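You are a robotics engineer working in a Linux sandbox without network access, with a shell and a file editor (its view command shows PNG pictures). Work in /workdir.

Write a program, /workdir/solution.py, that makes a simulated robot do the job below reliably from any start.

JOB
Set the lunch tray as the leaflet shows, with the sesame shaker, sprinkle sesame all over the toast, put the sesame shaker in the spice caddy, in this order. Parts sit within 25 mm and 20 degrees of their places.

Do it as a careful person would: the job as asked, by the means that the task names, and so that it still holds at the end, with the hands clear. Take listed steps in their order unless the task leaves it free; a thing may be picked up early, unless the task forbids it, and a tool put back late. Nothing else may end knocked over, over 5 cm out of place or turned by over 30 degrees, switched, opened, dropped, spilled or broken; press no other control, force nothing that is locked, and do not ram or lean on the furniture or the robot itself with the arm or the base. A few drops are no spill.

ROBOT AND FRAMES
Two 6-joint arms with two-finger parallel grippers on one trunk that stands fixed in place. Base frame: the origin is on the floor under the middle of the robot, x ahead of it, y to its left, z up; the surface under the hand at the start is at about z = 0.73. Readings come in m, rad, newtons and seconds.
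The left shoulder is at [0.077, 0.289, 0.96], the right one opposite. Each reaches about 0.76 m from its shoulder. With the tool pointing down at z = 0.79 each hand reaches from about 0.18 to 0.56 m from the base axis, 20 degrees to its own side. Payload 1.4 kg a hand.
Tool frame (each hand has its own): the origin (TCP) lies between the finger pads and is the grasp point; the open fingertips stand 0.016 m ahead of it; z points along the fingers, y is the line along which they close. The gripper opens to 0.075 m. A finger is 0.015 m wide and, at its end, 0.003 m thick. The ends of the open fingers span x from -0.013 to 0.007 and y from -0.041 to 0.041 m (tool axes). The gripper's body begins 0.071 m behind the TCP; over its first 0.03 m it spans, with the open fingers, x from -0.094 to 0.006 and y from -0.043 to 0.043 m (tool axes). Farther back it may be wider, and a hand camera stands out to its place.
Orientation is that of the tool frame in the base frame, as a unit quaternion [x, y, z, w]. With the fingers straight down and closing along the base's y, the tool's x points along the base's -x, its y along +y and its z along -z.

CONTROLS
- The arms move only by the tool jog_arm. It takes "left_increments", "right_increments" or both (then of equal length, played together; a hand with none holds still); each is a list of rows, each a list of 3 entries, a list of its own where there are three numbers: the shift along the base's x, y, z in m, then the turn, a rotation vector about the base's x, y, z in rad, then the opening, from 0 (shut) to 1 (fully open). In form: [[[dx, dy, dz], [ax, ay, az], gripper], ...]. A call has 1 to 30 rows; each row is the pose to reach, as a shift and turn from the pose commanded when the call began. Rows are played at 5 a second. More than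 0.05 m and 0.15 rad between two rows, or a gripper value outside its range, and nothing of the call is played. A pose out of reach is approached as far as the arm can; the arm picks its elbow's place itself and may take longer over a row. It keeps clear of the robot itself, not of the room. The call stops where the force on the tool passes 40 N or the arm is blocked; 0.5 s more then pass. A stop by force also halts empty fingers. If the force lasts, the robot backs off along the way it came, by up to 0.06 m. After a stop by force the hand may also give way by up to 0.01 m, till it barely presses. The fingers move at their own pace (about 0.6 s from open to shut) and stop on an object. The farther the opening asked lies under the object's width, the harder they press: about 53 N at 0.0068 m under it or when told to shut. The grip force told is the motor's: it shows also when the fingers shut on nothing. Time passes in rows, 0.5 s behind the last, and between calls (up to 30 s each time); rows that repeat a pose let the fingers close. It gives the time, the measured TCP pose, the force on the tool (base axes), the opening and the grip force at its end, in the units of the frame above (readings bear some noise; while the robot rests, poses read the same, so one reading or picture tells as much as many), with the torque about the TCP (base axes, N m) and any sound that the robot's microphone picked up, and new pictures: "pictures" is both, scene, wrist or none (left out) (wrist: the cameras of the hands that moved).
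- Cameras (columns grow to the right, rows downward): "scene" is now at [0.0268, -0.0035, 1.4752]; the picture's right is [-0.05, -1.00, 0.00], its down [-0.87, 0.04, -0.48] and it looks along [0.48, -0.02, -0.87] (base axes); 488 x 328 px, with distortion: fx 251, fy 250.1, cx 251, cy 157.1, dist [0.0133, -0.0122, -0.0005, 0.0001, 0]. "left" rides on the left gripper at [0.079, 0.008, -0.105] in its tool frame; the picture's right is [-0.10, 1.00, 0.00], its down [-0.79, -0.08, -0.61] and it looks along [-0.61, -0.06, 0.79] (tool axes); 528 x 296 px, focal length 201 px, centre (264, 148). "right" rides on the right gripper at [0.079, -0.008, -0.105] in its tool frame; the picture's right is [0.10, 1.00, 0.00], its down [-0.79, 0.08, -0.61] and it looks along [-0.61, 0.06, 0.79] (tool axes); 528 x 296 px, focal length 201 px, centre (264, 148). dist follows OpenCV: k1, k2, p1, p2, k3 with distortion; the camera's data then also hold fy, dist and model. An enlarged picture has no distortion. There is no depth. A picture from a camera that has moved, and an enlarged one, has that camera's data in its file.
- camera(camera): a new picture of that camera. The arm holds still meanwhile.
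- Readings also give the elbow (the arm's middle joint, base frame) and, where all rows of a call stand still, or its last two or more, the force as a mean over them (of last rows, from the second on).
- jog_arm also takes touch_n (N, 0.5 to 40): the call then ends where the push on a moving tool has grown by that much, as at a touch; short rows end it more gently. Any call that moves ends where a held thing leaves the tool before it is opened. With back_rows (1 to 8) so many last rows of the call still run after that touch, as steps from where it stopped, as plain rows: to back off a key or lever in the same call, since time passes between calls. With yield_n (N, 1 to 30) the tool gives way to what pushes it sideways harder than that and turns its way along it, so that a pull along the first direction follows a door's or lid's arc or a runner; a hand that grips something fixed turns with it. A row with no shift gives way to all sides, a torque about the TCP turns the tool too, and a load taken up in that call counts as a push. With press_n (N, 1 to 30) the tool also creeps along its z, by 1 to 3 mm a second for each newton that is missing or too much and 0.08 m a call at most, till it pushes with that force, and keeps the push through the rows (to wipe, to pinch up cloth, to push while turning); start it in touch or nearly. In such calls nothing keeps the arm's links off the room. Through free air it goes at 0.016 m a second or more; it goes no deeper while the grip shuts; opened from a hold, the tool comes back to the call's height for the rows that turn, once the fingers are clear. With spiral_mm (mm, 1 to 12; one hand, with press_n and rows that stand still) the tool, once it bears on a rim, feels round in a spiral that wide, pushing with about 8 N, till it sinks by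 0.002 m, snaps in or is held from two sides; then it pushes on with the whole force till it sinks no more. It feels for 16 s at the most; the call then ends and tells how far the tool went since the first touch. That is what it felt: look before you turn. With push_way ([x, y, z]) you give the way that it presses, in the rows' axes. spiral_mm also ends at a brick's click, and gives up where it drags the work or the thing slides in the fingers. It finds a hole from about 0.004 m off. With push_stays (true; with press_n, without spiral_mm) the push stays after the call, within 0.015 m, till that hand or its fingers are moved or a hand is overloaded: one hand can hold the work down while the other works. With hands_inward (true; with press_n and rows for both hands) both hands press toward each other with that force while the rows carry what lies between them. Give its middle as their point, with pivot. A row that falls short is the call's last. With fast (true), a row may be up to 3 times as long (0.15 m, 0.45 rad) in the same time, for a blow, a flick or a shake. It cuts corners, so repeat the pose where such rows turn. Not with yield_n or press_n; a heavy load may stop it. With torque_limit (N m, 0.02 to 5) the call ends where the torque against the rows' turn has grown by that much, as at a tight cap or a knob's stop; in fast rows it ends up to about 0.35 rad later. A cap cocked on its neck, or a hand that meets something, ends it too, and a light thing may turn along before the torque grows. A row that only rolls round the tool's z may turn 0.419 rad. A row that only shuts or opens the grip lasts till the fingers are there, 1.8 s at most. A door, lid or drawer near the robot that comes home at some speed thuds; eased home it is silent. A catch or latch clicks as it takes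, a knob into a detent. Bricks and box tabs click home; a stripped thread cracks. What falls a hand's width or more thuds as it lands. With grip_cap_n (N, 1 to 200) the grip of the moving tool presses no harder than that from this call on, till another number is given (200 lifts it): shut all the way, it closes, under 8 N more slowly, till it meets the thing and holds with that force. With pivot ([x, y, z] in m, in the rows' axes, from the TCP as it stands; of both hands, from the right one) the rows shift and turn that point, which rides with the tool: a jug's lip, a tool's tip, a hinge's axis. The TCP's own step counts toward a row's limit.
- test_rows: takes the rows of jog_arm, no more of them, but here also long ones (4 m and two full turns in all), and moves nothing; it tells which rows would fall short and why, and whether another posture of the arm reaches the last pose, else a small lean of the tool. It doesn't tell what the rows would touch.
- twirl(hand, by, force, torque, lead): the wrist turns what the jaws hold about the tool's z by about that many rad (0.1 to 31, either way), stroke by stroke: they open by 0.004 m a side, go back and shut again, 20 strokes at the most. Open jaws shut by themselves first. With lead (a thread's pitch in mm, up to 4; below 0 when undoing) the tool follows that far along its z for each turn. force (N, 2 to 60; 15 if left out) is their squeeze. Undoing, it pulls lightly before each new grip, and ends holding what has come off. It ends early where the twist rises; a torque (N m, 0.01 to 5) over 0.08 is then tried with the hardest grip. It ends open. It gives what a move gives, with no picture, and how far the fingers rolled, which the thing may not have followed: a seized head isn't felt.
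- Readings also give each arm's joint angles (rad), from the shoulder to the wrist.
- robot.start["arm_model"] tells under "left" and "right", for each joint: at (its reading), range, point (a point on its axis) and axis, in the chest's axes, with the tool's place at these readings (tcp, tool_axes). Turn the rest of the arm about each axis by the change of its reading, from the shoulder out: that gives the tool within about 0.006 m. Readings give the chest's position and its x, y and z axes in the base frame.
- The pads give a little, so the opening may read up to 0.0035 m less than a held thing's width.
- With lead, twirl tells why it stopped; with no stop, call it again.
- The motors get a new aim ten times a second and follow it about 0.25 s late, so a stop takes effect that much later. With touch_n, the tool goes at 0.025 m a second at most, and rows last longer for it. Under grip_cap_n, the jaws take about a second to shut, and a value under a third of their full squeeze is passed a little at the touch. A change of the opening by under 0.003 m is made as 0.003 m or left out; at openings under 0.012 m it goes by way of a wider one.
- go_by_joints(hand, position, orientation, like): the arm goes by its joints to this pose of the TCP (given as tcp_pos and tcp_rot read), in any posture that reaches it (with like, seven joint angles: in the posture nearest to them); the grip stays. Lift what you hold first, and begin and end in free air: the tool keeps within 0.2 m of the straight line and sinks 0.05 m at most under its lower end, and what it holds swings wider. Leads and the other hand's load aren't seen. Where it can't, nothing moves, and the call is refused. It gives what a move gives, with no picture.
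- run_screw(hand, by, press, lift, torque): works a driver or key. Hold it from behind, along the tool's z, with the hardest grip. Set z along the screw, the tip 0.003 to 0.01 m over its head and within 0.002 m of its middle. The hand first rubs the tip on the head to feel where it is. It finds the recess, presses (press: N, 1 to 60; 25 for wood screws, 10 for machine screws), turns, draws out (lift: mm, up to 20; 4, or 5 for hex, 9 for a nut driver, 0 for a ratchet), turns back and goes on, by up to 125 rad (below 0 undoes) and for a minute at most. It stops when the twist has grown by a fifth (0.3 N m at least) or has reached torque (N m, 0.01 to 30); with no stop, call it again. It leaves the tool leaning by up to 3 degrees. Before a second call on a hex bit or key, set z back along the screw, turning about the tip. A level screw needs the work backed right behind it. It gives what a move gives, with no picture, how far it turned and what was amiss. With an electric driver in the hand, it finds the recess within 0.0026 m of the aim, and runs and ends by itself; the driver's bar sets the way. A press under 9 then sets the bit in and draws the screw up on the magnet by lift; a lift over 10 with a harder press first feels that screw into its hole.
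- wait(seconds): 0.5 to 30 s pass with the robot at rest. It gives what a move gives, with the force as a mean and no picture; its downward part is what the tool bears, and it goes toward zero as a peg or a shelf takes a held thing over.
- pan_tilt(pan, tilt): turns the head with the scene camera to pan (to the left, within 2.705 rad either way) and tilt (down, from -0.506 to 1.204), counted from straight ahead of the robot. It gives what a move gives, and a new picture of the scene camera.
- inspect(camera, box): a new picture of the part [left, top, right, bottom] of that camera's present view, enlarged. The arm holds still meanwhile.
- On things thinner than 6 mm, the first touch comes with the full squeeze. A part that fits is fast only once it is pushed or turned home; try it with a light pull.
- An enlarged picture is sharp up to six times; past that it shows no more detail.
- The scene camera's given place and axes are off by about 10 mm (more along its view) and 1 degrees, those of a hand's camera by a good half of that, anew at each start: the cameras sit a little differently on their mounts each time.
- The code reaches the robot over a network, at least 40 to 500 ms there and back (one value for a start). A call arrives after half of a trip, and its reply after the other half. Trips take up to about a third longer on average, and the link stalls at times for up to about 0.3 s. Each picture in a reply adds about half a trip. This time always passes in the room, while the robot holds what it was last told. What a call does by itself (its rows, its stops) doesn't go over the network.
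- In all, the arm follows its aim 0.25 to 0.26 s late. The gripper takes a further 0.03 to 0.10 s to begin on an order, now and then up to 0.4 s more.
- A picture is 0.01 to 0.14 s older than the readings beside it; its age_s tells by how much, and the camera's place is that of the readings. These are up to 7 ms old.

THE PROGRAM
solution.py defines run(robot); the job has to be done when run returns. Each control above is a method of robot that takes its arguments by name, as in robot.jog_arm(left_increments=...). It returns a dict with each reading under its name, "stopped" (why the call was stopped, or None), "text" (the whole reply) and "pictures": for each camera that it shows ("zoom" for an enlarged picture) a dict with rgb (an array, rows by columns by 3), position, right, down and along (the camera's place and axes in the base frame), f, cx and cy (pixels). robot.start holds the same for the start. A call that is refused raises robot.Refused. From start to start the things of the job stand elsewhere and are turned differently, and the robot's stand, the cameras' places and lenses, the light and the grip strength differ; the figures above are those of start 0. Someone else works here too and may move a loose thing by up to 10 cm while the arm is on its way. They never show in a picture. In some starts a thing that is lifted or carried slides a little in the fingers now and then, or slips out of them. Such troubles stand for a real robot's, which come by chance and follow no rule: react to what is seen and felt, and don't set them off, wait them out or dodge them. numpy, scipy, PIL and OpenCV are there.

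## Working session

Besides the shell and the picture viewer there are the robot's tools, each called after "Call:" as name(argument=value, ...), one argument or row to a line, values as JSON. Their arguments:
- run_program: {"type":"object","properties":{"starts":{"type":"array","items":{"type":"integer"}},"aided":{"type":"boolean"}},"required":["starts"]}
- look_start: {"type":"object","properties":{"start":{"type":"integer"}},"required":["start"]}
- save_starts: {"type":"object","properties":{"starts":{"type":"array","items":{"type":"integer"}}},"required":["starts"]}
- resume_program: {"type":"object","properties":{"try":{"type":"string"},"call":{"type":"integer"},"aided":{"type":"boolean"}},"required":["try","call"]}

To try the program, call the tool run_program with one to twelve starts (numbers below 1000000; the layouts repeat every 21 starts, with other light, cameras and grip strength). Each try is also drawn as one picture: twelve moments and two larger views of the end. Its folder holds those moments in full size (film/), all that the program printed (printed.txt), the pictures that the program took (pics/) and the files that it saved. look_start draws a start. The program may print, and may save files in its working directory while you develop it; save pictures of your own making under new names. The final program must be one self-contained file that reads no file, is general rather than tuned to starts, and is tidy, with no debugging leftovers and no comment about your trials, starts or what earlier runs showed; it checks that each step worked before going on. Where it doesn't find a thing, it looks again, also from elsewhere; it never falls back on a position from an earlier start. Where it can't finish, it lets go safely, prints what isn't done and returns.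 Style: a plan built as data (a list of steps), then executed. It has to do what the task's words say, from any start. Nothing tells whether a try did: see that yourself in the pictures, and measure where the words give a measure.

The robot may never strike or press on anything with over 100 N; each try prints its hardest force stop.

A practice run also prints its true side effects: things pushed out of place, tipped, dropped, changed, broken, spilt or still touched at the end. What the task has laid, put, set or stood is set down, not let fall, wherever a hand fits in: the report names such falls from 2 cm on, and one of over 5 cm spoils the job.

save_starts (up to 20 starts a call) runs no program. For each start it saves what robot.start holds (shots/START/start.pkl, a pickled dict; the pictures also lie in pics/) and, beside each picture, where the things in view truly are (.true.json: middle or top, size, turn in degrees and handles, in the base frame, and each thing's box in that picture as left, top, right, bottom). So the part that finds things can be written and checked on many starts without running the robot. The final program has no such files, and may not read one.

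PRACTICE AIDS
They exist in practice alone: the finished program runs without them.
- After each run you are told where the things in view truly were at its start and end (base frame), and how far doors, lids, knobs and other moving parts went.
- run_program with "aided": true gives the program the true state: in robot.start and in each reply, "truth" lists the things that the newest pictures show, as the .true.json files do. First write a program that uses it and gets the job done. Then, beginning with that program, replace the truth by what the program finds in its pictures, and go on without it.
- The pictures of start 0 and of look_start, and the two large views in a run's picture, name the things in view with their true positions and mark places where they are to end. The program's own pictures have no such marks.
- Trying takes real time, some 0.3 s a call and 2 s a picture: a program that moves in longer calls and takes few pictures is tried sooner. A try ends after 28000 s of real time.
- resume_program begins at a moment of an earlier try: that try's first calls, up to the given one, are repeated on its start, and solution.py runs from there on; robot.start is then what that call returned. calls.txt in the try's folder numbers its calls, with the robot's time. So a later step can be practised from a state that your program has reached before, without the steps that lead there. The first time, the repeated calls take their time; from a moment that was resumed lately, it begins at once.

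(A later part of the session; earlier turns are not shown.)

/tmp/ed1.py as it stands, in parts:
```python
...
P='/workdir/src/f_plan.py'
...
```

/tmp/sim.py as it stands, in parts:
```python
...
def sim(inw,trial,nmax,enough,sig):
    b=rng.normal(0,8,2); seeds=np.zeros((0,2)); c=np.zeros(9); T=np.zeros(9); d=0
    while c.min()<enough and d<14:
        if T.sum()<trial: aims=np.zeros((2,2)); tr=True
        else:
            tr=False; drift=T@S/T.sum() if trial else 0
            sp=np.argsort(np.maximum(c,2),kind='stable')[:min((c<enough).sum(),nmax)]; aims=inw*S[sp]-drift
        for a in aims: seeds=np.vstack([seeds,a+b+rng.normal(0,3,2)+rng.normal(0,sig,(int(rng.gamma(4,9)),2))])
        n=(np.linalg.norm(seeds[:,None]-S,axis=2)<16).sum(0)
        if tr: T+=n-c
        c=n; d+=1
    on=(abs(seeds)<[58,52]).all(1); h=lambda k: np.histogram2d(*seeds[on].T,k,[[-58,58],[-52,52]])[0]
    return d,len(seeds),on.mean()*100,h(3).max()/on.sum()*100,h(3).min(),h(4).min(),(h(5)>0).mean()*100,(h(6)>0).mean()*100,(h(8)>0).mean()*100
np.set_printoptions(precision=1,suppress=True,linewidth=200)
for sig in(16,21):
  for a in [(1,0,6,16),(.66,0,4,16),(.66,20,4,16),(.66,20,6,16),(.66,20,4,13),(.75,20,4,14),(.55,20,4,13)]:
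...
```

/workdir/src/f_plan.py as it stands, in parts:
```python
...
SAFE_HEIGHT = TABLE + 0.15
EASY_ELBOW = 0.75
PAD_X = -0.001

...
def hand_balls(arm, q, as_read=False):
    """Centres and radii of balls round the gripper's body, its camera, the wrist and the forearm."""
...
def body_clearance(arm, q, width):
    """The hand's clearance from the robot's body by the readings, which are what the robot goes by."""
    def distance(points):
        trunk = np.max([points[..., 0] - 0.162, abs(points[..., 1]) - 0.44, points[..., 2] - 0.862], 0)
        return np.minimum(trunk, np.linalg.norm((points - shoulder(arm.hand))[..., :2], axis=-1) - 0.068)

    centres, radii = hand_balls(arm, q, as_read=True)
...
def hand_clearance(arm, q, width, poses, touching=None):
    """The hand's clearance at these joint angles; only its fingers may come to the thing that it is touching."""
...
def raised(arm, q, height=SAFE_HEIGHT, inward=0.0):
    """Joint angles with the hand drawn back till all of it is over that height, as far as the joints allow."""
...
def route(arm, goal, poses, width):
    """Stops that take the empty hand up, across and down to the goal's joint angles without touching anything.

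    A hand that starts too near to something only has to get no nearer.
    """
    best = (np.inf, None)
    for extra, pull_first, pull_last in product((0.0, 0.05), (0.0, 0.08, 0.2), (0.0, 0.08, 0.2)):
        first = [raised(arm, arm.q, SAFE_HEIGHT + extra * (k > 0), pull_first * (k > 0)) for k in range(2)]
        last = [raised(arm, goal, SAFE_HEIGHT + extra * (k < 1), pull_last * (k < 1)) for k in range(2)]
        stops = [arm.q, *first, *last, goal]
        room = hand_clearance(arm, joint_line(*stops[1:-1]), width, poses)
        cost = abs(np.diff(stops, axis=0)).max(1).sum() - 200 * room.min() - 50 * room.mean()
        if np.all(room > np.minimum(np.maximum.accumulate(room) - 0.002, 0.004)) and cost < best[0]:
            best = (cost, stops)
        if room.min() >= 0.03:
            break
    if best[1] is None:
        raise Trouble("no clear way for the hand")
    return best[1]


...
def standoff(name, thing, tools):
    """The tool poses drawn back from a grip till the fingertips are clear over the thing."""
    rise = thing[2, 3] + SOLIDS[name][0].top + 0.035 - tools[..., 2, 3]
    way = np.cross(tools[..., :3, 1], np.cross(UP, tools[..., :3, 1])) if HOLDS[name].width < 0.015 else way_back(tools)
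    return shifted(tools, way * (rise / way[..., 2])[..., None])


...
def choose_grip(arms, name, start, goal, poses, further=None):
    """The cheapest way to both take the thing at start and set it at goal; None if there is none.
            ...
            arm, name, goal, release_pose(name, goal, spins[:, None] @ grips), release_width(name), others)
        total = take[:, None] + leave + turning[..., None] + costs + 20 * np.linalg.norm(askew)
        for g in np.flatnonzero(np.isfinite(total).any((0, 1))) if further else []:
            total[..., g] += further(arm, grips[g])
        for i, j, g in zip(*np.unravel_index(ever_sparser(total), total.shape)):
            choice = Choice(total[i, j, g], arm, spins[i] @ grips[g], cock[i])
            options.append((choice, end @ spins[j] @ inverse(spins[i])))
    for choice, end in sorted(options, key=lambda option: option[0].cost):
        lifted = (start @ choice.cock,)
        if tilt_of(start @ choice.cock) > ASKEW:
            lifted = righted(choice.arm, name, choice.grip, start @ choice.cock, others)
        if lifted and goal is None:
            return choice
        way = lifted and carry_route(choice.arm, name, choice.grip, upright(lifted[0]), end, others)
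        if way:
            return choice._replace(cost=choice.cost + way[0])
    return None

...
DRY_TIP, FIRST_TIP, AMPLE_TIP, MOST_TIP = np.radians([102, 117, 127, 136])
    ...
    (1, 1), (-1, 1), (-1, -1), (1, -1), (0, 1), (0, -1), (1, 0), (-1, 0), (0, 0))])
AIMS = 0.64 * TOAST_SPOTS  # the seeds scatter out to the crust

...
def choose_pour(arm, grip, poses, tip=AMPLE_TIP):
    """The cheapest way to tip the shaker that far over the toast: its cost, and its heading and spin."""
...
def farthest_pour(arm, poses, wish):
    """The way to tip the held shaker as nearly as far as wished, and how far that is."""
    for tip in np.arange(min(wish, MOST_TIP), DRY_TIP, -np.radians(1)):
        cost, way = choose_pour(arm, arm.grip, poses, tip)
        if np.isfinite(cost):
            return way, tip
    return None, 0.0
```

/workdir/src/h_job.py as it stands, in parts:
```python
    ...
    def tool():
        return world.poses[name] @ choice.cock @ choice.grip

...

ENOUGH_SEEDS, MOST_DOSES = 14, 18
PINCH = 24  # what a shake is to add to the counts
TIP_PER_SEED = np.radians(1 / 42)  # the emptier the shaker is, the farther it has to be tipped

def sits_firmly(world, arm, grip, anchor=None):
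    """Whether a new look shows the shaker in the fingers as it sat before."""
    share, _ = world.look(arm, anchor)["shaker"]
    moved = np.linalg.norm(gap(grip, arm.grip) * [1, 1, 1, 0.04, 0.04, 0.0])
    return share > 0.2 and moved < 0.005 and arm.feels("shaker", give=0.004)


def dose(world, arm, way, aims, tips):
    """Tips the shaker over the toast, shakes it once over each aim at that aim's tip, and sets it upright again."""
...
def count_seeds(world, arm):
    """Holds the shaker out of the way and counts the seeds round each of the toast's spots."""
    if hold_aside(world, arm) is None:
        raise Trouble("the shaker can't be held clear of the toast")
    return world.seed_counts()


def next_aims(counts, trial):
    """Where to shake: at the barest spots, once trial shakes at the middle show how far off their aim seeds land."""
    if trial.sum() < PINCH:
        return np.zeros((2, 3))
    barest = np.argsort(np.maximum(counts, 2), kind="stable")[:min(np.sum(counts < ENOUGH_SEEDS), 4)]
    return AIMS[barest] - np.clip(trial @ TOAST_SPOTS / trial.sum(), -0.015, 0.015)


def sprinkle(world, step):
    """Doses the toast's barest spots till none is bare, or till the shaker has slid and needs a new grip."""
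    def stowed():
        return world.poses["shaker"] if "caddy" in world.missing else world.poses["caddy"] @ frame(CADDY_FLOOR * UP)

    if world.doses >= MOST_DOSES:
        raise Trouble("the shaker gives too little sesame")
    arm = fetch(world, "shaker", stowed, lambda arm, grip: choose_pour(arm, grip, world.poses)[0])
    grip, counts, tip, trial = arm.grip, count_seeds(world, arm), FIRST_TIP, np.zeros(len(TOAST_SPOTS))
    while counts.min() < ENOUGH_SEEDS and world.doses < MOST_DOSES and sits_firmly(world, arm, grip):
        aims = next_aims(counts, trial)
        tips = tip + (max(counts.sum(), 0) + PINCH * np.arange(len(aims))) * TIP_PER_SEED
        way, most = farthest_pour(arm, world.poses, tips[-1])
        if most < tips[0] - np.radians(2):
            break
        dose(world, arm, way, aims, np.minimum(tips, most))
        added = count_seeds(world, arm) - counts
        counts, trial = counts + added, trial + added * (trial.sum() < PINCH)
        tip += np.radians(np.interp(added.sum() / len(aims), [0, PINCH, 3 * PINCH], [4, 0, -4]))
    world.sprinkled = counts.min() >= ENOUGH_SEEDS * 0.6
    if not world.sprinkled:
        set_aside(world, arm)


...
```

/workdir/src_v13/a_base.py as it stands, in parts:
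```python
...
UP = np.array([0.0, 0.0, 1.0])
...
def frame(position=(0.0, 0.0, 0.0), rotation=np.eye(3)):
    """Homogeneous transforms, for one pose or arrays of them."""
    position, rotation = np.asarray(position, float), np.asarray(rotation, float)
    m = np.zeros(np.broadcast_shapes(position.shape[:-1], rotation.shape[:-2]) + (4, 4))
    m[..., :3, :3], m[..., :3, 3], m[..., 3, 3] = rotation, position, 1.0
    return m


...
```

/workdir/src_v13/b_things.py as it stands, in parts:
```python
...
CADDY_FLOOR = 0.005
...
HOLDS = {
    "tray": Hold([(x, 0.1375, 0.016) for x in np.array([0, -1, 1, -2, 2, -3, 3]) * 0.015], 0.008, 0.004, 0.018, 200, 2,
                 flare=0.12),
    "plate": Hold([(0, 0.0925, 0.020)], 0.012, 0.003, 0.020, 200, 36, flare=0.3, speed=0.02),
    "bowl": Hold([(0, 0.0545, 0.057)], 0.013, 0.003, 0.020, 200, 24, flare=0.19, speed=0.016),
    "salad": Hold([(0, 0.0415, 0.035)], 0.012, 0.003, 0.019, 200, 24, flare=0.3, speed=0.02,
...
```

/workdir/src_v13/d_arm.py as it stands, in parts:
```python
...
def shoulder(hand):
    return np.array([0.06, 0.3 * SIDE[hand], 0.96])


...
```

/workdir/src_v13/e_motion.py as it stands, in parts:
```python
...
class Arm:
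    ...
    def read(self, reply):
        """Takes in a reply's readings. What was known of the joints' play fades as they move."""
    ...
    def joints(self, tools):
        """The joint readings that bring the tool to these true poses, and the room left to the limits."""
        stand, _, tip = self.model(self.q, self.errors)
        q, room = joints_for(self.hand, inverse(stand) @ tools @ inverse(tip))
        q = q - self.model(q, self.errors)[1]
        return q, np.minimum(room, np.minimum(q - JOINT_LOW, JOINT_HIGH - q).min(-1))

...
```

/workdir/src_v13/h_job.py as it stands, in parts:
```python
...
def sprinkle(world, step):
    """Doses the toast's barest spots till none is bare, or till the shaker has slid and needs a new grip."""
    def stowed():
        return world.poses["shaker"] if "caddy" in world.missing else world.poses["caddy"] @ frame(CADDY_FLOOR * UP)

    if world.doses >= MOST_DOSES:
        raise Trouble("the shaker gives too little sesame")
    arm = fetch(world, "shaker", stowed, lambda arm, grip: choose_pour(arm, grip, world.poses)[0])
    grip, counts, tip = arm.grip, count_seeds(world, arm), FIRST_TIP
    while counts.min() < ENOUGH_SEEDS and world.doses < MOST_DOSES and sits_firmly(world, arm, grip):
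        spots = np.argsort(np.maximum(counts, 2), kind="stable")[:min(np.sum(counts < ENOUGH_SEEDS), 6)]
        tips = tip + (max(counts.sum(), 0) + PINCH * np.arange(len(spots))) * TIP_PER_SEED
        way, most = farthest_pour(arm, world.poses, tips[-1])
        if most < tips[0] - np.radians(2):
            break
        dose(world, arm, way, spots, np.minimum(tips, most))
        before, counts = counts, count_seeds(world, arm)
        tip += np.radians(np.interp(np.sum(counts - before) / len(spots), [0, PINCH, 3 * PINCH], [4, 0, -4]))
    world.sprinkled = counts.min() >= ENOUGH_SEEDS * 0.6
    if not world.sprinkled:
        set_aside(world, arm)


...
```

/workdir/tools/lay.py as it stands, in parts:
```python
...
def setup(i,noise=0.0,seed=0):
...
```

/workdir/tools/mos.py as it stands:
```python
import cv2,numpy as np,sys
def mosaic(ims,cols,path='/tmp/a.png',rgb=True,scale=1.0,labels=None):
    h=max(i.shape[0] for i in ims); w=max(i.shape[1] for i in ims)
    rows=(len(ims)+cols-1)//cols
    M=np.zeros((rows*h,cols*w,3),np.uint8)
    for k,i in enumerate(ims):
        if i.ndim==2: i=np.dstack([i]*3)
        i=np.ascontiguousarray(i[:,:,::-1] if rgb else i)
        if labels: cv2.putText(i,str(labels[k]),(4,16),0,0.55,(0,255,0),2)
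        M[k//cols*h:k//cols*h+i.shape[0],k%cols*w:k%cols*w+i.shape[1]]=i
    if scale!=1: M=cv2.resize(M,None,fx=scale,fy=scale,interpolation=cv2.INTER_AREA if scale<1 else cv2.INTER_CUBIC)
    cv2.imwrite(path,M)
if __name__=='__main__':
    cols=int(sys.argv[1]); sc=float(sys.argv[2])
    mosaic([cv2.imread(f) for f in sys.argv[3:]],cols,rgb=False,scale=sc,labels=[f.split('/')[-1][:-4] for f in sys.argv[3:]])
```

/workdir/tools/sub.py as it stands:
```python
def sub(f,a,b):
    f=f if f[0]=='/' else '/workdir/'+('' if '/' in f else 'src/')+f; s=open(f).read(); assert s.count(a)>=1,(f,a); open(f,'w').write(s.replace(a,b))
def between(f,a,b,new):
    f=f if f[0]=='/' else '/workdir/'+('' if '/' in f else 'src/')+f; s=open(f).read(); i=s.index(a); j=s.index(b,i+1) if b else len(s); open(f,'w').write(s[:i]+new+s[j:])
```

View /tmp/a.png

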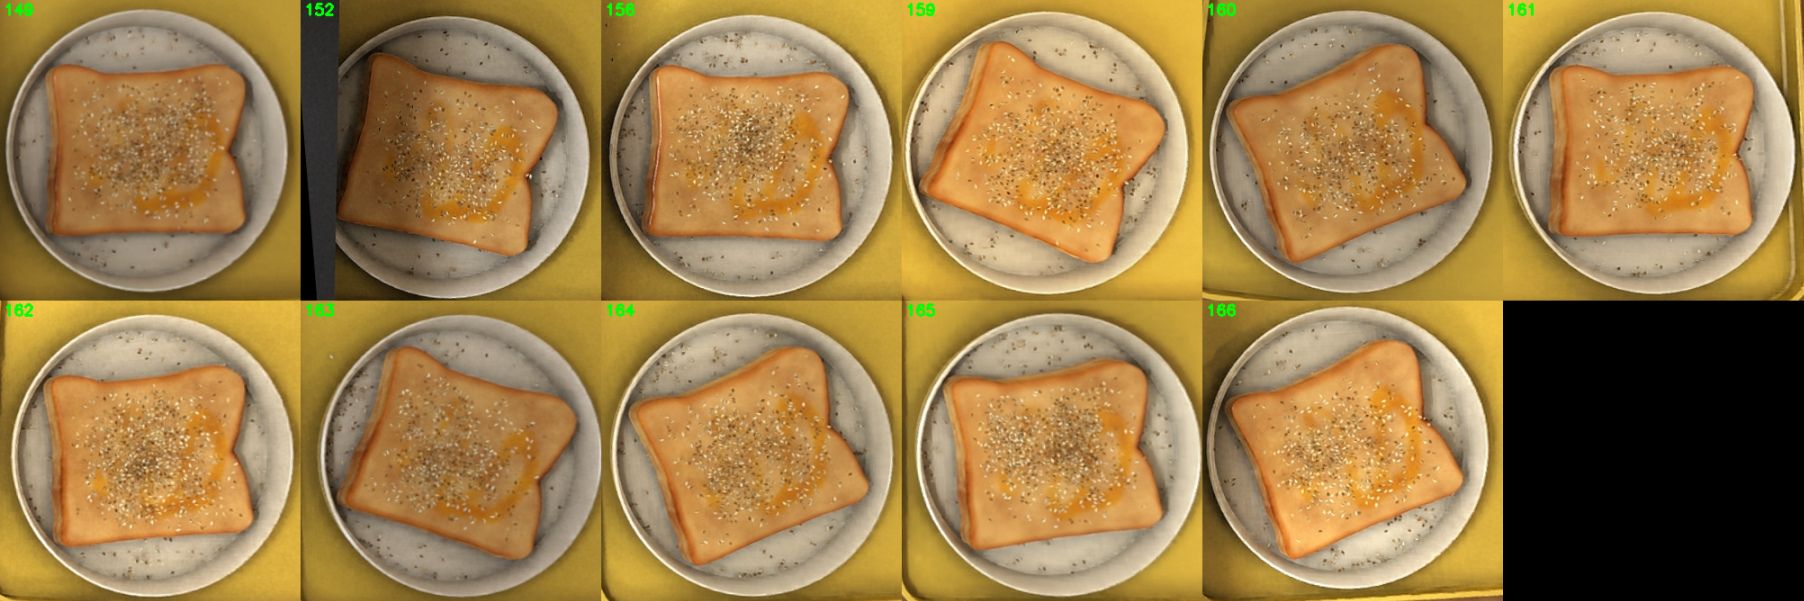

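```bash
cd /workdir; sed -i 's/b=rng.normal(0,8,2)/b=rng.normal(0,4.5,2)/; s/for a in \[.*\]:$/for a in [(1,0,6,16),(.64,20,4,14),(.7,0,4,14),(.78,0,4,14),(.85,0,4,14),(.78,0,4,16)]:/; s/for sig in(16,21)/for sig in(19,)/' /tmp/sim.py; python3 /tmp/sim.py; cat src/d_arm.py src/e_motion.py; cat tools/lay.py | head -40
```

```text
19 (1, 0, 6, 16) [  2.6 448.8  80.3  15.6  26.7  10.8 100.   99.9  98.4] on p5 75.0 n p95 526.0
19 (0.64, 20, 4, 14) [  4.2 406.9  93.4  24.7  19.3   5.8  99.7  98.3  93.5] on p5 91.0 n p95 487.0
19 (0.7, 0, 4, 14) [  3.2 366.8  90.8  19.4  20.2   6.8  99.8  98.9  95.1] on p5 87.0 n p95 446.0
19 (0.78, 0, 4, 14) [  3.  369.4  88.4  17.9  21.3   7.3  99.9  99.3  95.9] on p5 85.0 n p95 447.0
19 (0.85, 0, 4, 14) [  3.  364.7  85.8  17.1  21.5   7.7  99.9  99.5  96.3] on p5 81.0 n p95 440.0
19 (0.78, 0, 4, 16) [  3.2 397.6  88.3  17.7  23.6   8.5 100.   99.6  96.8] on p5 84.0 n p95 469.0


# ---------------------------------------------------------------- the robot's build

OPENING = 0.075
WRIST_TO_TCP = np.array([0.044, 0.0, 0.1665])
UPPER_ARM, FOREARM, FOREARM_BEND, WRIST_LINK = 0.264, 0.25224, 0.2402, 0.074
MOST_STRETCH = 0.955  # the cosine of the elbow's bend; a straighter arm shudders
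JOINT_LOW = np.array([-2.583, -1.536, 0.035, -1.536, 0.035, -2.059])
JOINT_HIGH = np.array([3.019, 2.059, 3.054, 1.536, 3.107, 2.059])
FINGERTIP = np.array([0.005, 0.0017, 0.016])
# A finger's sections: z, x from, x to, thickness.
FINGER = np.array([[0.016, -0.008, 0.006, 0.003], [-0.004, -0.020, 0.007, 0.007], [-0.056, -0.094, 0.009, 0.026],
                   [-0.075, -0.094, 0.009, 0.029]])


def shoulder(hand):
    return np.array([0.06, 0.3 * SIDE[hand], 0.96])


def chain(hand, joints):
    """The tool's pose, and a point on each joint's axis with that axis, for any array of joint angles."""
    s, q = SIDE[hand], np.moveaxis(np.asarray(joints, float), -1, 0)
    links = (([0, 0, 0], 2, -s, q[0]), ([0.02, 0, 0], 1, 1, q[1]), ([0, 0, UPPER_ARM], 1, 1, q[2]),
             ([-0.06, 0, 0.245], 1, 1, q[3]), ([0, 0, WRIST_LINK], 0, -s, q[4] - np.pi / 2), ([0, 0, 0], 2, -s, q[5]))
    pose, points, axes = frame(shoulder(hand)), [], []
    for offset, axis, sign, angle in links:
        pose = pose @ frame(offset, about(axis, sign * angle))
        points.append(pose[..., :3, 3])
        axes.append(sign * pose[..., :3, axis])
    return pose @ frame(WRIST_TO_TCP), np.stack(points, -2), np.stack(axes, -2)


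def joints_for(hand, tool):
    """Joint angles for tool poses, and the room (rad) that is left to the nearest limit; below 0 is out of reach."""
    s, rotation = SIDE[hand], tool[..., :3, :3]
    wrist = tool[..., :3, 3] - rotation @ WRIST_TO_TCP - shoulder(hand)
    azimuth = np.arctan2(wrist[..., 1], wrist[..., 0])
    local = about(2, -azimuth) @ rotation
    pitch = np.arctan2(local[..., 0, 2], local[..., 2, 2]) % (2 * np.pi)
    out = np.hypot(wrist[..., 0], wrist[..., 1]) - 0.02 - WRIST_LINK * np.sin(pitch)
    up = wrist[..., 2] - WRIST_LINK * np.cos(pitch)
    stretch = (out ** 2 + up ** 2 - UPPER_ARM ** 2 - FOREARM ** 2) / (2 * UPPER_ARM * FOREARM)
    bend = np.arccos(np.clip(stretch, -1, 1))
    lift = np.arctan2(out, up) - np.arctan2(FOREARM * np.sin(bend), UPPER_ARM + FOREARM * np.cos(bend))
    joints = np.stack([-s * azimuth, lift, bend + FOREARM_BEND, pitch - lift - bend - FOREARM_BEND,
                       np.pi / 2 + s * np.arcsin(np.clip(local[..., 1, 2], -1, 1)),
                       -s * np.arctan2(local[..., 1, 0], local[..., 1, 1])], -1)
    room = np.minimum(joints - JOINT_LOW, JOINT_HIGH - joints).min(-1)
    return joints, np.minimum(room, 1.5 * (MOST_STRETCH - stretch))


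def finger_corners(width, side):
    return np.array([[x, side * (width / 2 + y), z] for z, x0, x1, thick in FINGER
                     for x in (x0, x1) for y in (0, thick)])


BODY_CORNERS = grid([-0.094, 0.009], [-0.045, 0.045], [-0.071, -0.105])


def fingertips_in(view):
    """The pixels of the two open fingers' tips; None unless both stand out against the tray or the wood."""
    tray = view.layer("yellow") > 0.5
    if tray.mean() < 0.1:
        return None
    red, _, blue = np.moveaxis(cv2.GaussianBlur(view.rgb, (0, 0), 0.8), -1, 0)
    warmth = (red - blue) / np.median((red - blue)[tray])
    dark = np.uint8((warmth < 0.33) & (red < 0.7 * np.median(red[tray])))
    dark, tips = cv2.morphologyEx(dark, cv2.MORPH_OPEN, np.ones((2, 2))), []
    for half in np.array_split(np.arange(view.size[0]), 2):
        _, parts, stats, _ = cv2.connectedComponentsWithStats(dark[:, half])
        v, u = np.nonzero(parts == np.argmax(np.r_[0, stats[1:, cv2.CC_STAT_AREA]]))
        top = v <= v.min() + 2
        tips.append([half[u[top]].mean(), v.min() + 2.5 - top.sum() / (v == v.min() + 2).sum()])
    halo = np.array(tips)[:, None] - circle(8.0, 0.0, 24)[:13, :2]
    return np.array(tips) if np.mean(sample(warmth, halo) > 0.45, 1).min() > 0.8 else None


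def fit_mount(view, tool, width):
    """The camera's true pose on the hand, from where it sees the fingertips; None if they aren't seen."""
    pixels = fingertips_in(view)
    if pixels is None:
        return None
    given = inverse(tool) @ view.given
    tips = np.array([(FINGERTIP + [0, width / 2, 0]) * [1, side, 1] for side in (-1, 1)])
    spread = np.array([0.008, 0.008, 0.008, 0.01, 0.01, 0.01])

    def misfit(twist):
        view.pose = nudged(given, twist)
        return np.r_[(view.project(tips) - pixels).ravel() / 0.7, twist / spread]

    result = least_squares(misfit, np.zeros(6), x_scale=spread)
    return nudged(given, result.x) if result.cost < 12 else None


# ---------------------------------------------------------------- one arm

BACKLASH = np.array([0.0007, 0.0035, 0.002, 0.012, 0.009, 0.010])
FLEX = np.array([0.0, 0.0, 0.0, 0.14, 0.21, 0.0])
# What may be wrong with the readings: the arm's stand, the tool, each joint's zero, each joint's passing play.
ERROR_SPREAD = np.array([0.015, 0.015, 0.012, 0.012, 0.012, 0.02] + [0.002] * 3 + [0.007] * 3
                        + [0.002, 0.002, 0.004, 0.04, 0.025, 0.035] + [0.002, 0.002, 0.001, 0.004, 0.004, 0.006])
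STAND, TOOL, ZERO, PLAY = (slice(k, k + 6) for k in range(0, 24, 6))
SPARE = 0.05


def joint_line(*stops):
    """Closely spaced joint angles from stop to stop."""
    parts = [np.linspace(a, b, int(abs(b - a).max() / 0.04) + 2) for a, b in zip(stops, stops[1:])]
    return np.vstack(parts)


class Arm:
    """Moves one arm in the frame of the scene camera, and learns from the hand's camera where it truly is."""

    def __init__(self, robot, hand):
        self.robot, self.hand = robot, hand
        self.errors, self.covariance = np.zeros(24), np.diag(ERROR_SPREAD ** 2)
        self.slack, self.opening = np.zeros(6), OPENING
        self.gains, self.calibrated = np.ones(3), False
        self.held = self.grip = None
        self.q = np.zeros(6)
        self.read(robot.start)
        self.lens = View(robot.start["pictures"][hand])
        self.mount = inverse(chain(hand, self.q)[0]) @ self.lens.given

    def read(self, reply):
        """Takes in a reply's readings. What was known of the joints' play fades as they move."""
        q = np.delete(reply[self.hand + "_joint angles"], 2)
        keep = np.ones(24)
        keep[PLAY] = np.exp(-np.linalg.norm(q - self.q) / 1.0)
        self.errors = self.errors * keep
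        self.covariance = self.covariance * np.outer(keep, keep) + np.diag((1 - keep ** 2) * ERROR_SPREAD ** 2)
        self.q, self.width, self.squeeze = q, reply[self.hand + "_width"], reply[self.hand + "_grip_force"]
        return reply

    def feels(self, name, least=0.0, give=0.007):
        """Whether the fingers press on something as wide as the named thing, or narrower by give."""
        width = HOLDS[name].width
        return self.squeeze >= least and max(width - give, 0.4 * width) < self.width < width + 0.006

    def model(self, q, errors):
        """The true stand, joint offsets and tool offset under these errors."""
        tool, points, axes = chain(self.hand, q)
        lever = (points[..., 4, :] + tool[..., :3, 3])[..., None, :] / 2 - points
        offsets = errors[ZERO] + errors[PLAY] + FLEX * np.sum(np.cross(lever, -UP) * axes, -1)
        base = frame(shoulder(self.hand))
        return nudged(base, errors[STAND]) @ inverse(base), offsets, nudged(frame(), errors[TOOL])

    def tool_at(self, q, errors=None):
        stand, offsets, tip = self.model(q, self.errors if errors is None else errors)
        return stand @ chain(self.hand, q + offsets)[0] @ tip

    @property
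    def tool(self):
        return self.tool_at(self.q)

    def joints(self, tools):
        """The joint readings that bring the tool to these true poses, and the room left to the limits."""
        stand, _, tip = self.model(self.q, self.errors)
        q, room = joints_for(self.hand, inverse(stand) @ tools @ inverse(tip))
        q = q - self.model(q, self.errors)[1]
        return q, np.minimum(room, np.minimum(q - JOINT_LOW, JOINT_HIGH - q).min(-1))

    def links(self, q):
        """The true tool poses, and the points and axes of the joints."""
        stand, offsets, tip = self.model(q, self.errors)
        tools, points, axes = chain(self.hand, q + offsets)
        return stand @ tools @ tip, apply(stand, points), axes

    def camera(self):
        """Where the hand's camera should be, that pose's covariance, and how it changes with the errors."""
        pose = self.tool @ self.mount
        slopes = np.array([gap(pose, self.tool_at(self.q, self.errors + 1e-4 * e) @ self.mount) / 1e-4
                           for e in np.eye(24)]).T
        return pose, slopes @ self.covariance @ slopes.T, slopes

    def learn(self, found, information):
        """Takes in the camera's pose that a picture gave, fitted with camera() as its prior."""
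        expected, spread, slopes = self.camera()
        gain = self.covariance @ slopes.T @ np.linalg.inv(spread)
        left = np.linalg.inv(np.linalg.inv(spread) + information)
        self.errors = self.errors + gain @ gap(expected, found)
        self.covariance = self.covariance - gain @ (spread - left) @ gain.T

    def play(self, joints, rests=2, **options):
        """One call through these joint angles, with the joints' backlash taken up."""
        start, last, rows = chain(self.hand, self.q + BACKLASH * self.slack)[0], self.q, []
        for q in joints:
            self.slack, last = np.clip(self.slack + (q - last) / 0.003, -1, 1), q
            step = gap(start, chain(self.hand, q + BACKLASH * self.slack)[0])
            rows.append([step[:3].tolist(), step[3:].tolist(), self.opening / OPENING])
        firm = self.held and self.feels(self.held)
        try:
            reply = self.read(self.robot.jog_arm(**{self.hand + "_increments": rows + rows[-1:] * rests}, **options))
        except self.robot.Refused as refusal:
            raise Trouble(f"a move was refused: {refusal}")
        if self.held and ("left the tool" in reply["text"] or not self.feels(self.held, give=OPENING)):
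            name, self.held = self.held, None
            raise Slip(name)
        if firm and not self.feels(self.held):
            self.grip = shifted(self.grip, HOLDS[self.held].slide * UP)
            raise Trouble(f"the {self.held} has slid till it hangs loosely")
        if reply["stopped"] and not options.keys() & {"grip_cap_n", "touch_n"}:
            raise Trouble(f"the {self.hand} arm was stopped: {reply['stopped']}")
        if "out of reach" in reply["text"] and not reply["stopped"]:
            rest = self.rest_of(np.array(joints), reply["text"])
            return self.play(rest, rests, **options) if len(rest) else reply
        return reply

    def rest_of(self, joints, text):
        """What is left of a call that ended at a row a little out of reach, moved off the robot's body if need be."""
        short = re.search(r"row (\d+): (.*); short by ([\d.]+) m and ([\d.]+) rad", text)
        if not short or "other arm" in short[2] or float(short[3]) > 0.03 or float(short[4]) > 0.12:
            raise Trouble(f"the {self.hand} arm can't reach a pose")
        rest = joints[int(short[1]):]
        if "body" in short[2] and len(rest):
            away = (float(short[3]) + 0.003) * np.array([1.0, 0.0, 0.5])
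            rest = joints_for(self.hand, shifted(chain(self.hand, rest)[0], away))[0]
        return rest

    def follow(self, path, speed=0.04):
        """Along closely spaced joint angles, setting off and stopping gently; speed is in metres per row."""
        path = np.vstack([self.q, np.clip(path, JOINT_LOW + 0.02, JOINT_HIGH - 0.02)])
        tools = chain(self.hand, path)[0]
        steps = np.maximum(np.linalg.norm(np.diff(tools[:, :3, 3], axis=0), axis=1),
                           0.35 * np.linalg.norm(rotvec(tools[1:, :3, :3] @ inverse(tools[:-1])[:, :3, :3]), axis=1))
        along = np.r_[0, np.cumsum(steps + 1e-9)]
        calls = int(along[-1] / (17 * speed)) + 1
        share = np.linspace(0, 1, int(1.5 * along[-1] / calls / speed) + 3)[1:]
        for k in range(calls):
            stations = (k + share ** 2 * (3 - 2 * share)) * along[-1] / calls
            self.play(np.transpose([np.interp(stations, along, q) for q in path.T]), rests=2 * (k == calls - 1))

    def reach(self, tool, speed=0.015, within=0.0015):
        """Straight to a true pose nearby, going after what is left of the way."""
        q, room = self.joints(tool)
        if room < 0:
            raise Trouble("a pose is out of reach")
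        for _ in range(3):
            self.follow(joint_line(self.q, q), speed)
            if np.linalg.norm(gap(self.tool, tool) * [1, 1, 1, 0.08, 0.08, 0.04]) < within:
                break

    def creep(self, point, *shifts):
        """Takes a point that rides on the hand through small shifts. The wrist, which has much play, stays as it is."""
        _, points, axes = self.links(self.q)
        steps = np.array(shifts) @ np.linalg.inv(np.cross(axes[:3], point - points[:3]))
        self.follow(self.q + np.pad(steps, ((0, 0), (0, 3))), 0.004)

    def fingers(self, opening, force=200):
        self.opening = float(np.clip(opening, 0, OPENING))
        self.play([self.q], rests=1 if opening else 7, grip_cap_n=force)

    def box_round(self, point, width):
        """The part of the hand's picture, that many pixels wide, that shows a point."""
        self.lens.pose = self.tool @ self.mount
        half = self.lens.size * width / self.lens.size[0] / 2
        middle = np.clip(self.lens.project(point), half, self.lens.size - half)
        return np.r_[middle - half, middle + half].astype(int).tolist()

    def view(self, box=None):
        """What the hand's camera sees, all of it or enlarged, with the hand itself blocked out."""
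        reply = self.robot.inspect(camera=self.hand, box=box) if box else self.robot.camera(camera=self.hand)
        view = View(reply["pictures"]["zoom" if box else self.hand], self.gains, self.mount)
        margin = int(view.f / 70) + 1
        for side, k in product((-1, 1), range(len(FINGER) - 1)):
            view.block(finger_corners(self.width, side)[4 * k:4 * k + 8], margin)
        view.block(BODY_CORNERS, margin)
        view.pose = self.tool @ self.mount
        return view

exec(open('/workdir/tools/dv.py').read())
import json
class R: pass
def layout(i):
    T={}
    for k in (i,105+i,126+i):
      for f in glob.glob(f'/workdir/shots/{k}/pics/*.true.json'):
        j=json.load(open(f)); j=j if isinstance(j,list) else j.get('things',j)
        for t in j: T[t['name']]=t
    if i<10: T.update(pickle.load(open(f'/workdir/runs/007_start{i}/survey.pkl','rb'))['T'])
    return T
def setup(i,noise=0.0,seed=0):
    T=layout(i); P=true_poses(T); r=R(); r.start=pickle.load(open(f'/workdir/shots/{i}/start.pkl','rb'))
    arms=[Arm(r,h) for h in SIDE]; rng=np.random.default_rng(seed)
    for a in arms: a.errors=noise*rng.normal(size=24)*np.r_[[0.0057]*3,[0.009]*3,ERROR_SPREAD[6:18],np.zeros(6)]
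    y=yaw_of(P['tray']); y=y if abs(wrap(y+np.radians(125)))<np.pi/2 else y+np.pi
    P['tray']=frame(P['tray'][:3,3],about(2,y)); P['robot']=frame([0,0,TABLE])
    P['toast']=P['plate']@frame(rotation=about(2,np.pi/2))
    P['rest']=P['spoon']; P['holder']=P['straw']
    if 'caddy' not in P: P['caddy']=frame([0.55,0.40,TABLE],about(2,-np.pi/2))
    if 'shaker' not in P: P['shaker']=shifted(P['caddy'],[0,-0.12,0])
    P['caddy'][2,3]=TABLE
    t=T.get('school lunch leaflet')
    P['leaflet']=frame([t['centre'][0]-0.095,t['centre'][1],TABLE],about(2,np.radians(t['yaw']))) if t else pickle.load(open('/workdir/dev/leaflets.pkl','rb'))[i]
    return P,arms
def laid(P):
    P=dict(P)
    for s in PLAN[:7]+PLAN[8:9]: P[s.thing]=P[s.anchor]@frame(s.place)
    P['toast']=P['plate']@frame(rotation=about(2,0.4))
    return P
```

```bash
cd /workdir; cat tools/dv.py | head -30; cat > /tmp/r.py <<'E'
exec(open('/workdir/tools/lay.py').read())
np.set_printoptions(precision=2,suppress=True,linewidth=200)
for st,f in((158,'s059'),(165,'s062')):
    P0,arms=setup(st%21); P=pickle.load(open(f'runs/073_start{st}/{f}.pkl','rb'))['poses']
    c=choose_grip(arms,'shaker',P['shaker'],P['caddy']@frame(CADDY_FLOOR*UP),P,lambda a,g: choose_pour(a,g,P)[0])
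    arm=c.arm; tool=P['shaker']@c.grip; over=standoff('shaker',P['shaker'],tool); q=arm.joints(over)[0]
    print(st,c.cost,tool[:3,3],tool[:3,2],'q',q,'now',arm.q)
    for qq in (arm.joints(tool)[0],q,raised(arm,q),raised(arm,q,SAFE_HEIGHT+0.05),raised(arm,q,SAFE_HEIGHT,0.08)):
        cen,rad=hand_balls(arm,qq[None],True); d=np.linalg.norm((cen[0]-shoulder(arm.hand))[:,:2],axis=1)-0.068-rad+0.005
        print(qq,'hand',hand_clearance(arm,qq[None],0.06,P)*1000,'body',body_clearance(arm,qq[None],0.06)*1000,'col',d.argmin(),d.min()*1000,cen[0,d.argmin()],len(rad))
E
python3 /tmp/r.py
```

```text
import sys,glob,pickle,time
sys.path[:0]=['/workdir/tools']
from mos import mosaic
import os
for _f in sorted(glob.glob('/workdir/src/*.py')): exec(compile(open(_f).read(),_f,'exec'))
np.set_printoptions(precision=3,suppress=True,linewidth=170)
NAMES={'tray':'lunch tray','plate':'toast plate','bowl':'goulash bowl','salad':'sprout salad dish','milk':'small milk pack','mandarin':'mandarin','jelly':'grape jelly cup','spoon':'school spoon','straw':'drinking straw','shaker':'sesame shaker','caddy':'caddy'}
def true_poses(T):
    P={}
    for k,n in NAMES.items():
        if n in T:
            t=T[n]; c=t.get('centre',t.get('top')); z=t['foot_top_z'][0] if 'foot_top_z' in t else 0.73
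            P[k]=frame([c[0],c[1],z],about(2,np.radians(t['yaw'])))
    return P
def draw(view,poses,scale=1):
    im=np.clip(view.rgb,0,255).astype(np.uint8); im[view.blocked>0]//=2
    im=cv2.resize(im,None,fx=scale,fy=scale,interpolation=cv2.INTER_CUBIC)
    for name,col,pts,nrm in visible_edges(view,poses,list(poses)):
        for u in view.project(pts): cv2.circle(im,tuple(np.round(((u+0.5)*scale-0.5)*16).astype(int)),16,(0,255,255),-1,cv2.LINE_AA,4)
    return im
def tool_of(r,h): return frame(r[h+'_tcp_pos'],Rotation.from_quat(r[h+'_tcp_rot']).as_matrix())
def q_of(r,h): return np.delete(r[h+'_joint angles'],2)
def block_hand(v,mount,width):
    keep=v.pose; v.pose=mount
    for s in (-1,1):
        c=finger_corners(width,s)
        for k in range(3): v.block(c[4*k:4*k+8],3)
    v.block(BODY_CORNERS,3); v.pose=keep
def load_scan(f):
    d=pickle.load(open(f,'rb')); rgb=cv2.imdecode(d['jpg'],1); P=d['pose']
158 5.727740746180908 [0.5  0.29 0.78] [ 0.8   0.21 -0.56] q [ 0.19  0.18  2.51 -0.49  1.95  0.27] now [0.52 0.24 1.58 1.31 1.56 0.52]
[ 0.12  0.58  2.34 -0.73  1.89  0.22] hand [12.85] body [116.1] col 20 130.36606369128089 [0.3  0.27 1.02] 21
[ 0.19  0.18  2.51 -0.49  1.95  0.27] hand [30.] body [67.59] col 20 67.58793869230557 [0.24 0.27 1.08] 21
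[ 0.28 -0.19  2.54 -0.12  2.02  0.33] hand [7.92] body [7.92] col 20 7.916761489667145 [0.18 0.27 1.13] 21
[ 0.38 -0.43  2.47  0.22  2.1   0.4 ] hand [-31.65] body [-31.65] col 20 -31.649814431163485 [0.14 0.27 1.16] 21
[ 0.39 -0.59  2.75  0.09  2.1   0.4 ] hand [-73.57] body [-73.57] col 20 -73.56840255880323 [0.1  0.29 1.12] 21
165 4.723092635031163 [0.48 0.35 0.78] [ 0.8  -0.21 -0.56] q [-0.34  0.15  2.54 -0.44  1.08 -0.37] now [0.33 0.29 1.51 1.32 1.58 0.32]
[-0.25  0.55  2.4  -0.73  1.15 -0.3 ] hand [12.85] body [103.39] col 20 119.37842890625895 [0.29 0.36 1.03] 21
[-0.34  0.15  2.54 -0.44  1.08 -0.37] hand [30.] body [58.71] col 20 58.7090392625822 [0.22 0.36 1.09] 21
[-0.46 -0.22  2.54 -0.03  0.98 -0.46] hand [4.16] body [4.16] col 20 4.164326651203901 [0.16 0.35 1.13] 21
[-0.59 -0.42  2.45  0.33  0.89 -0.57] hand [-28.34] body [-28.34] col 20 -28.343815016244324 [0.13 0.35 1.16] 21
[-0.61 -0.59  2.73  0.22  0.88 -0.58] hand [-72.76] body [-72.76] col 20 -72.75661526249365 [0.09 0.32 1.12] 21
```

```bash
cd /workdir; cat > /tmp/e.py <<'E'
exec(open('/workdir/tools/sub.py').read())
sub('f_plan.py','''        return np.minimum(trunk, np.linalg.norm((points - shoulder(arm.hand))[..., :2], axis=-1) - 0.068)
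''','''        column = np.linalg.norm((points - shoulder(arm.hand))[..., :2], axis=-1) - 0.068
        return np.minimum(trunk, np.maximum(column, points[..., 2] - 1.03))
''')
sub('f_plan.py','''        lifted = (start @ choice.cock,)
''','''        over = choice.arm.joints(standoff(name, start, start @ choice.cock @ choice.grip))[0]
        if hand_clearance(choice.arm, raised(choice.arm, over)[None], HOLDS[name].opening, poses)[0] < LEEWAY:
            continue
        lifted = (start @ choice.cock,)
''')
sub('f_plan.py','np.maximum.accumulate(room) - 0.002, 0.004))','np.maximum.accumulate(room) - 0.002, LEEWAY))')
sub('f_plan.py','EASY_ELBOW = 0.75\n','LEEWAY = 0.004\nEASY_ELBOW = 0.75\n')
sub('f_plan.py','AIMS = 0.64 *','AIMS = 0.78 *')
between('h_job.py','def next_aims','def sprinkle','')
between('h_job.py','''    grip, counts, tip, trial = arm.grip''','''    world.sprinkled = counts''','''    grip, counts, tip = arm.grip, count_seeds(world, arm), FIRST_TIP
    while counts.min() < ENOUGH_SEEDS and world.doses < MOST_DOSES and sits_firmly(world, arm, grip):
        spots = np.argsort(np.maximum(counts, 2), kind="stable")[:min(np.sum(counts < ENOUGH_SEEDS), 4)]
        tips = tip + (max(counts.sum(), 0) + PINCH * np.arange(len(spots))) * TIP_PER_SEED
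        way, most = farthest_pour(arm, world.poses, tips[-1])
        if most < tips[0] - np.radians(2):
            break
        dose(world, arm, way, AIMS[spots], np.minimum(tips, most))
        before, counts = counts, count_seeds(world, arm)
        tip += np.radians(np.interp(np.sum(counts - before) / len(spots), [0, PINCH, 3 * PINCH], [4, 0, -4]))
''')
sub('h_job.py','ENOUGH_SEEDS, MOST_DOSES = 14, 18','ENOUGH_SEEDS, MOST_DOSES = 15, 16')
sub('h_job.py','np.radians(1 / 42)','np.radians(1 / 40)')
E
python3 /tmp/e.py; python3 /tmp/r.py | grep -v "^\["; cat tools/l2.py; time python3 tools/l2.py 2>&1 | tail -30
```

```text
158 5.727740746180908 [0.5  0.29 0.78] [ 0.8   0.21 -0.56] q [ 0.19  0.18  2.51 -0.49  1.95  0.27] now [0.52 0.24 1.58 1.31 1.56 0.52]
165 4.723092635031163 [0.48 0.35 0.78] [ 0.8  -0.21 -0.56] q [-0.34  0.15  2.54 -0.44  1.08 -0.37] now [0.33 0.29 1.51 1.32 1.58 0.32]
exec(open('/workdir/tools/lay.py').read())
for i in map(int,sys.argv[1:]):
    P,arms=setup(i,1.0,i); s=''
    for st in PLAN[:7]+PLAN[8:9]:
        goal=P[st.anchor]@frame(st.place)
        c=choose_grip(arms,st.thing,P[st.thing],goal,P,sight_cost if st.thing=='straw' else None)
        s+=' %s %s'%(st.thing[:3],'%.1f'%c.cost if c else 'NO')
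        if st.thing=='plate':
            s+=' (x %.3f rise %.0f)'%(P['plate'][0,3]-0.094,1000*thing_rise('plate',P['plate'][None],without(P,'plate'))[0])
            P['toast']=goal@frame(rotation=about(2,0.4))
        P[st.thing]=goal
    print(i,s,flush=True)
real	0m0.555s
user	0m0.564s
sys	0m0.071s
```

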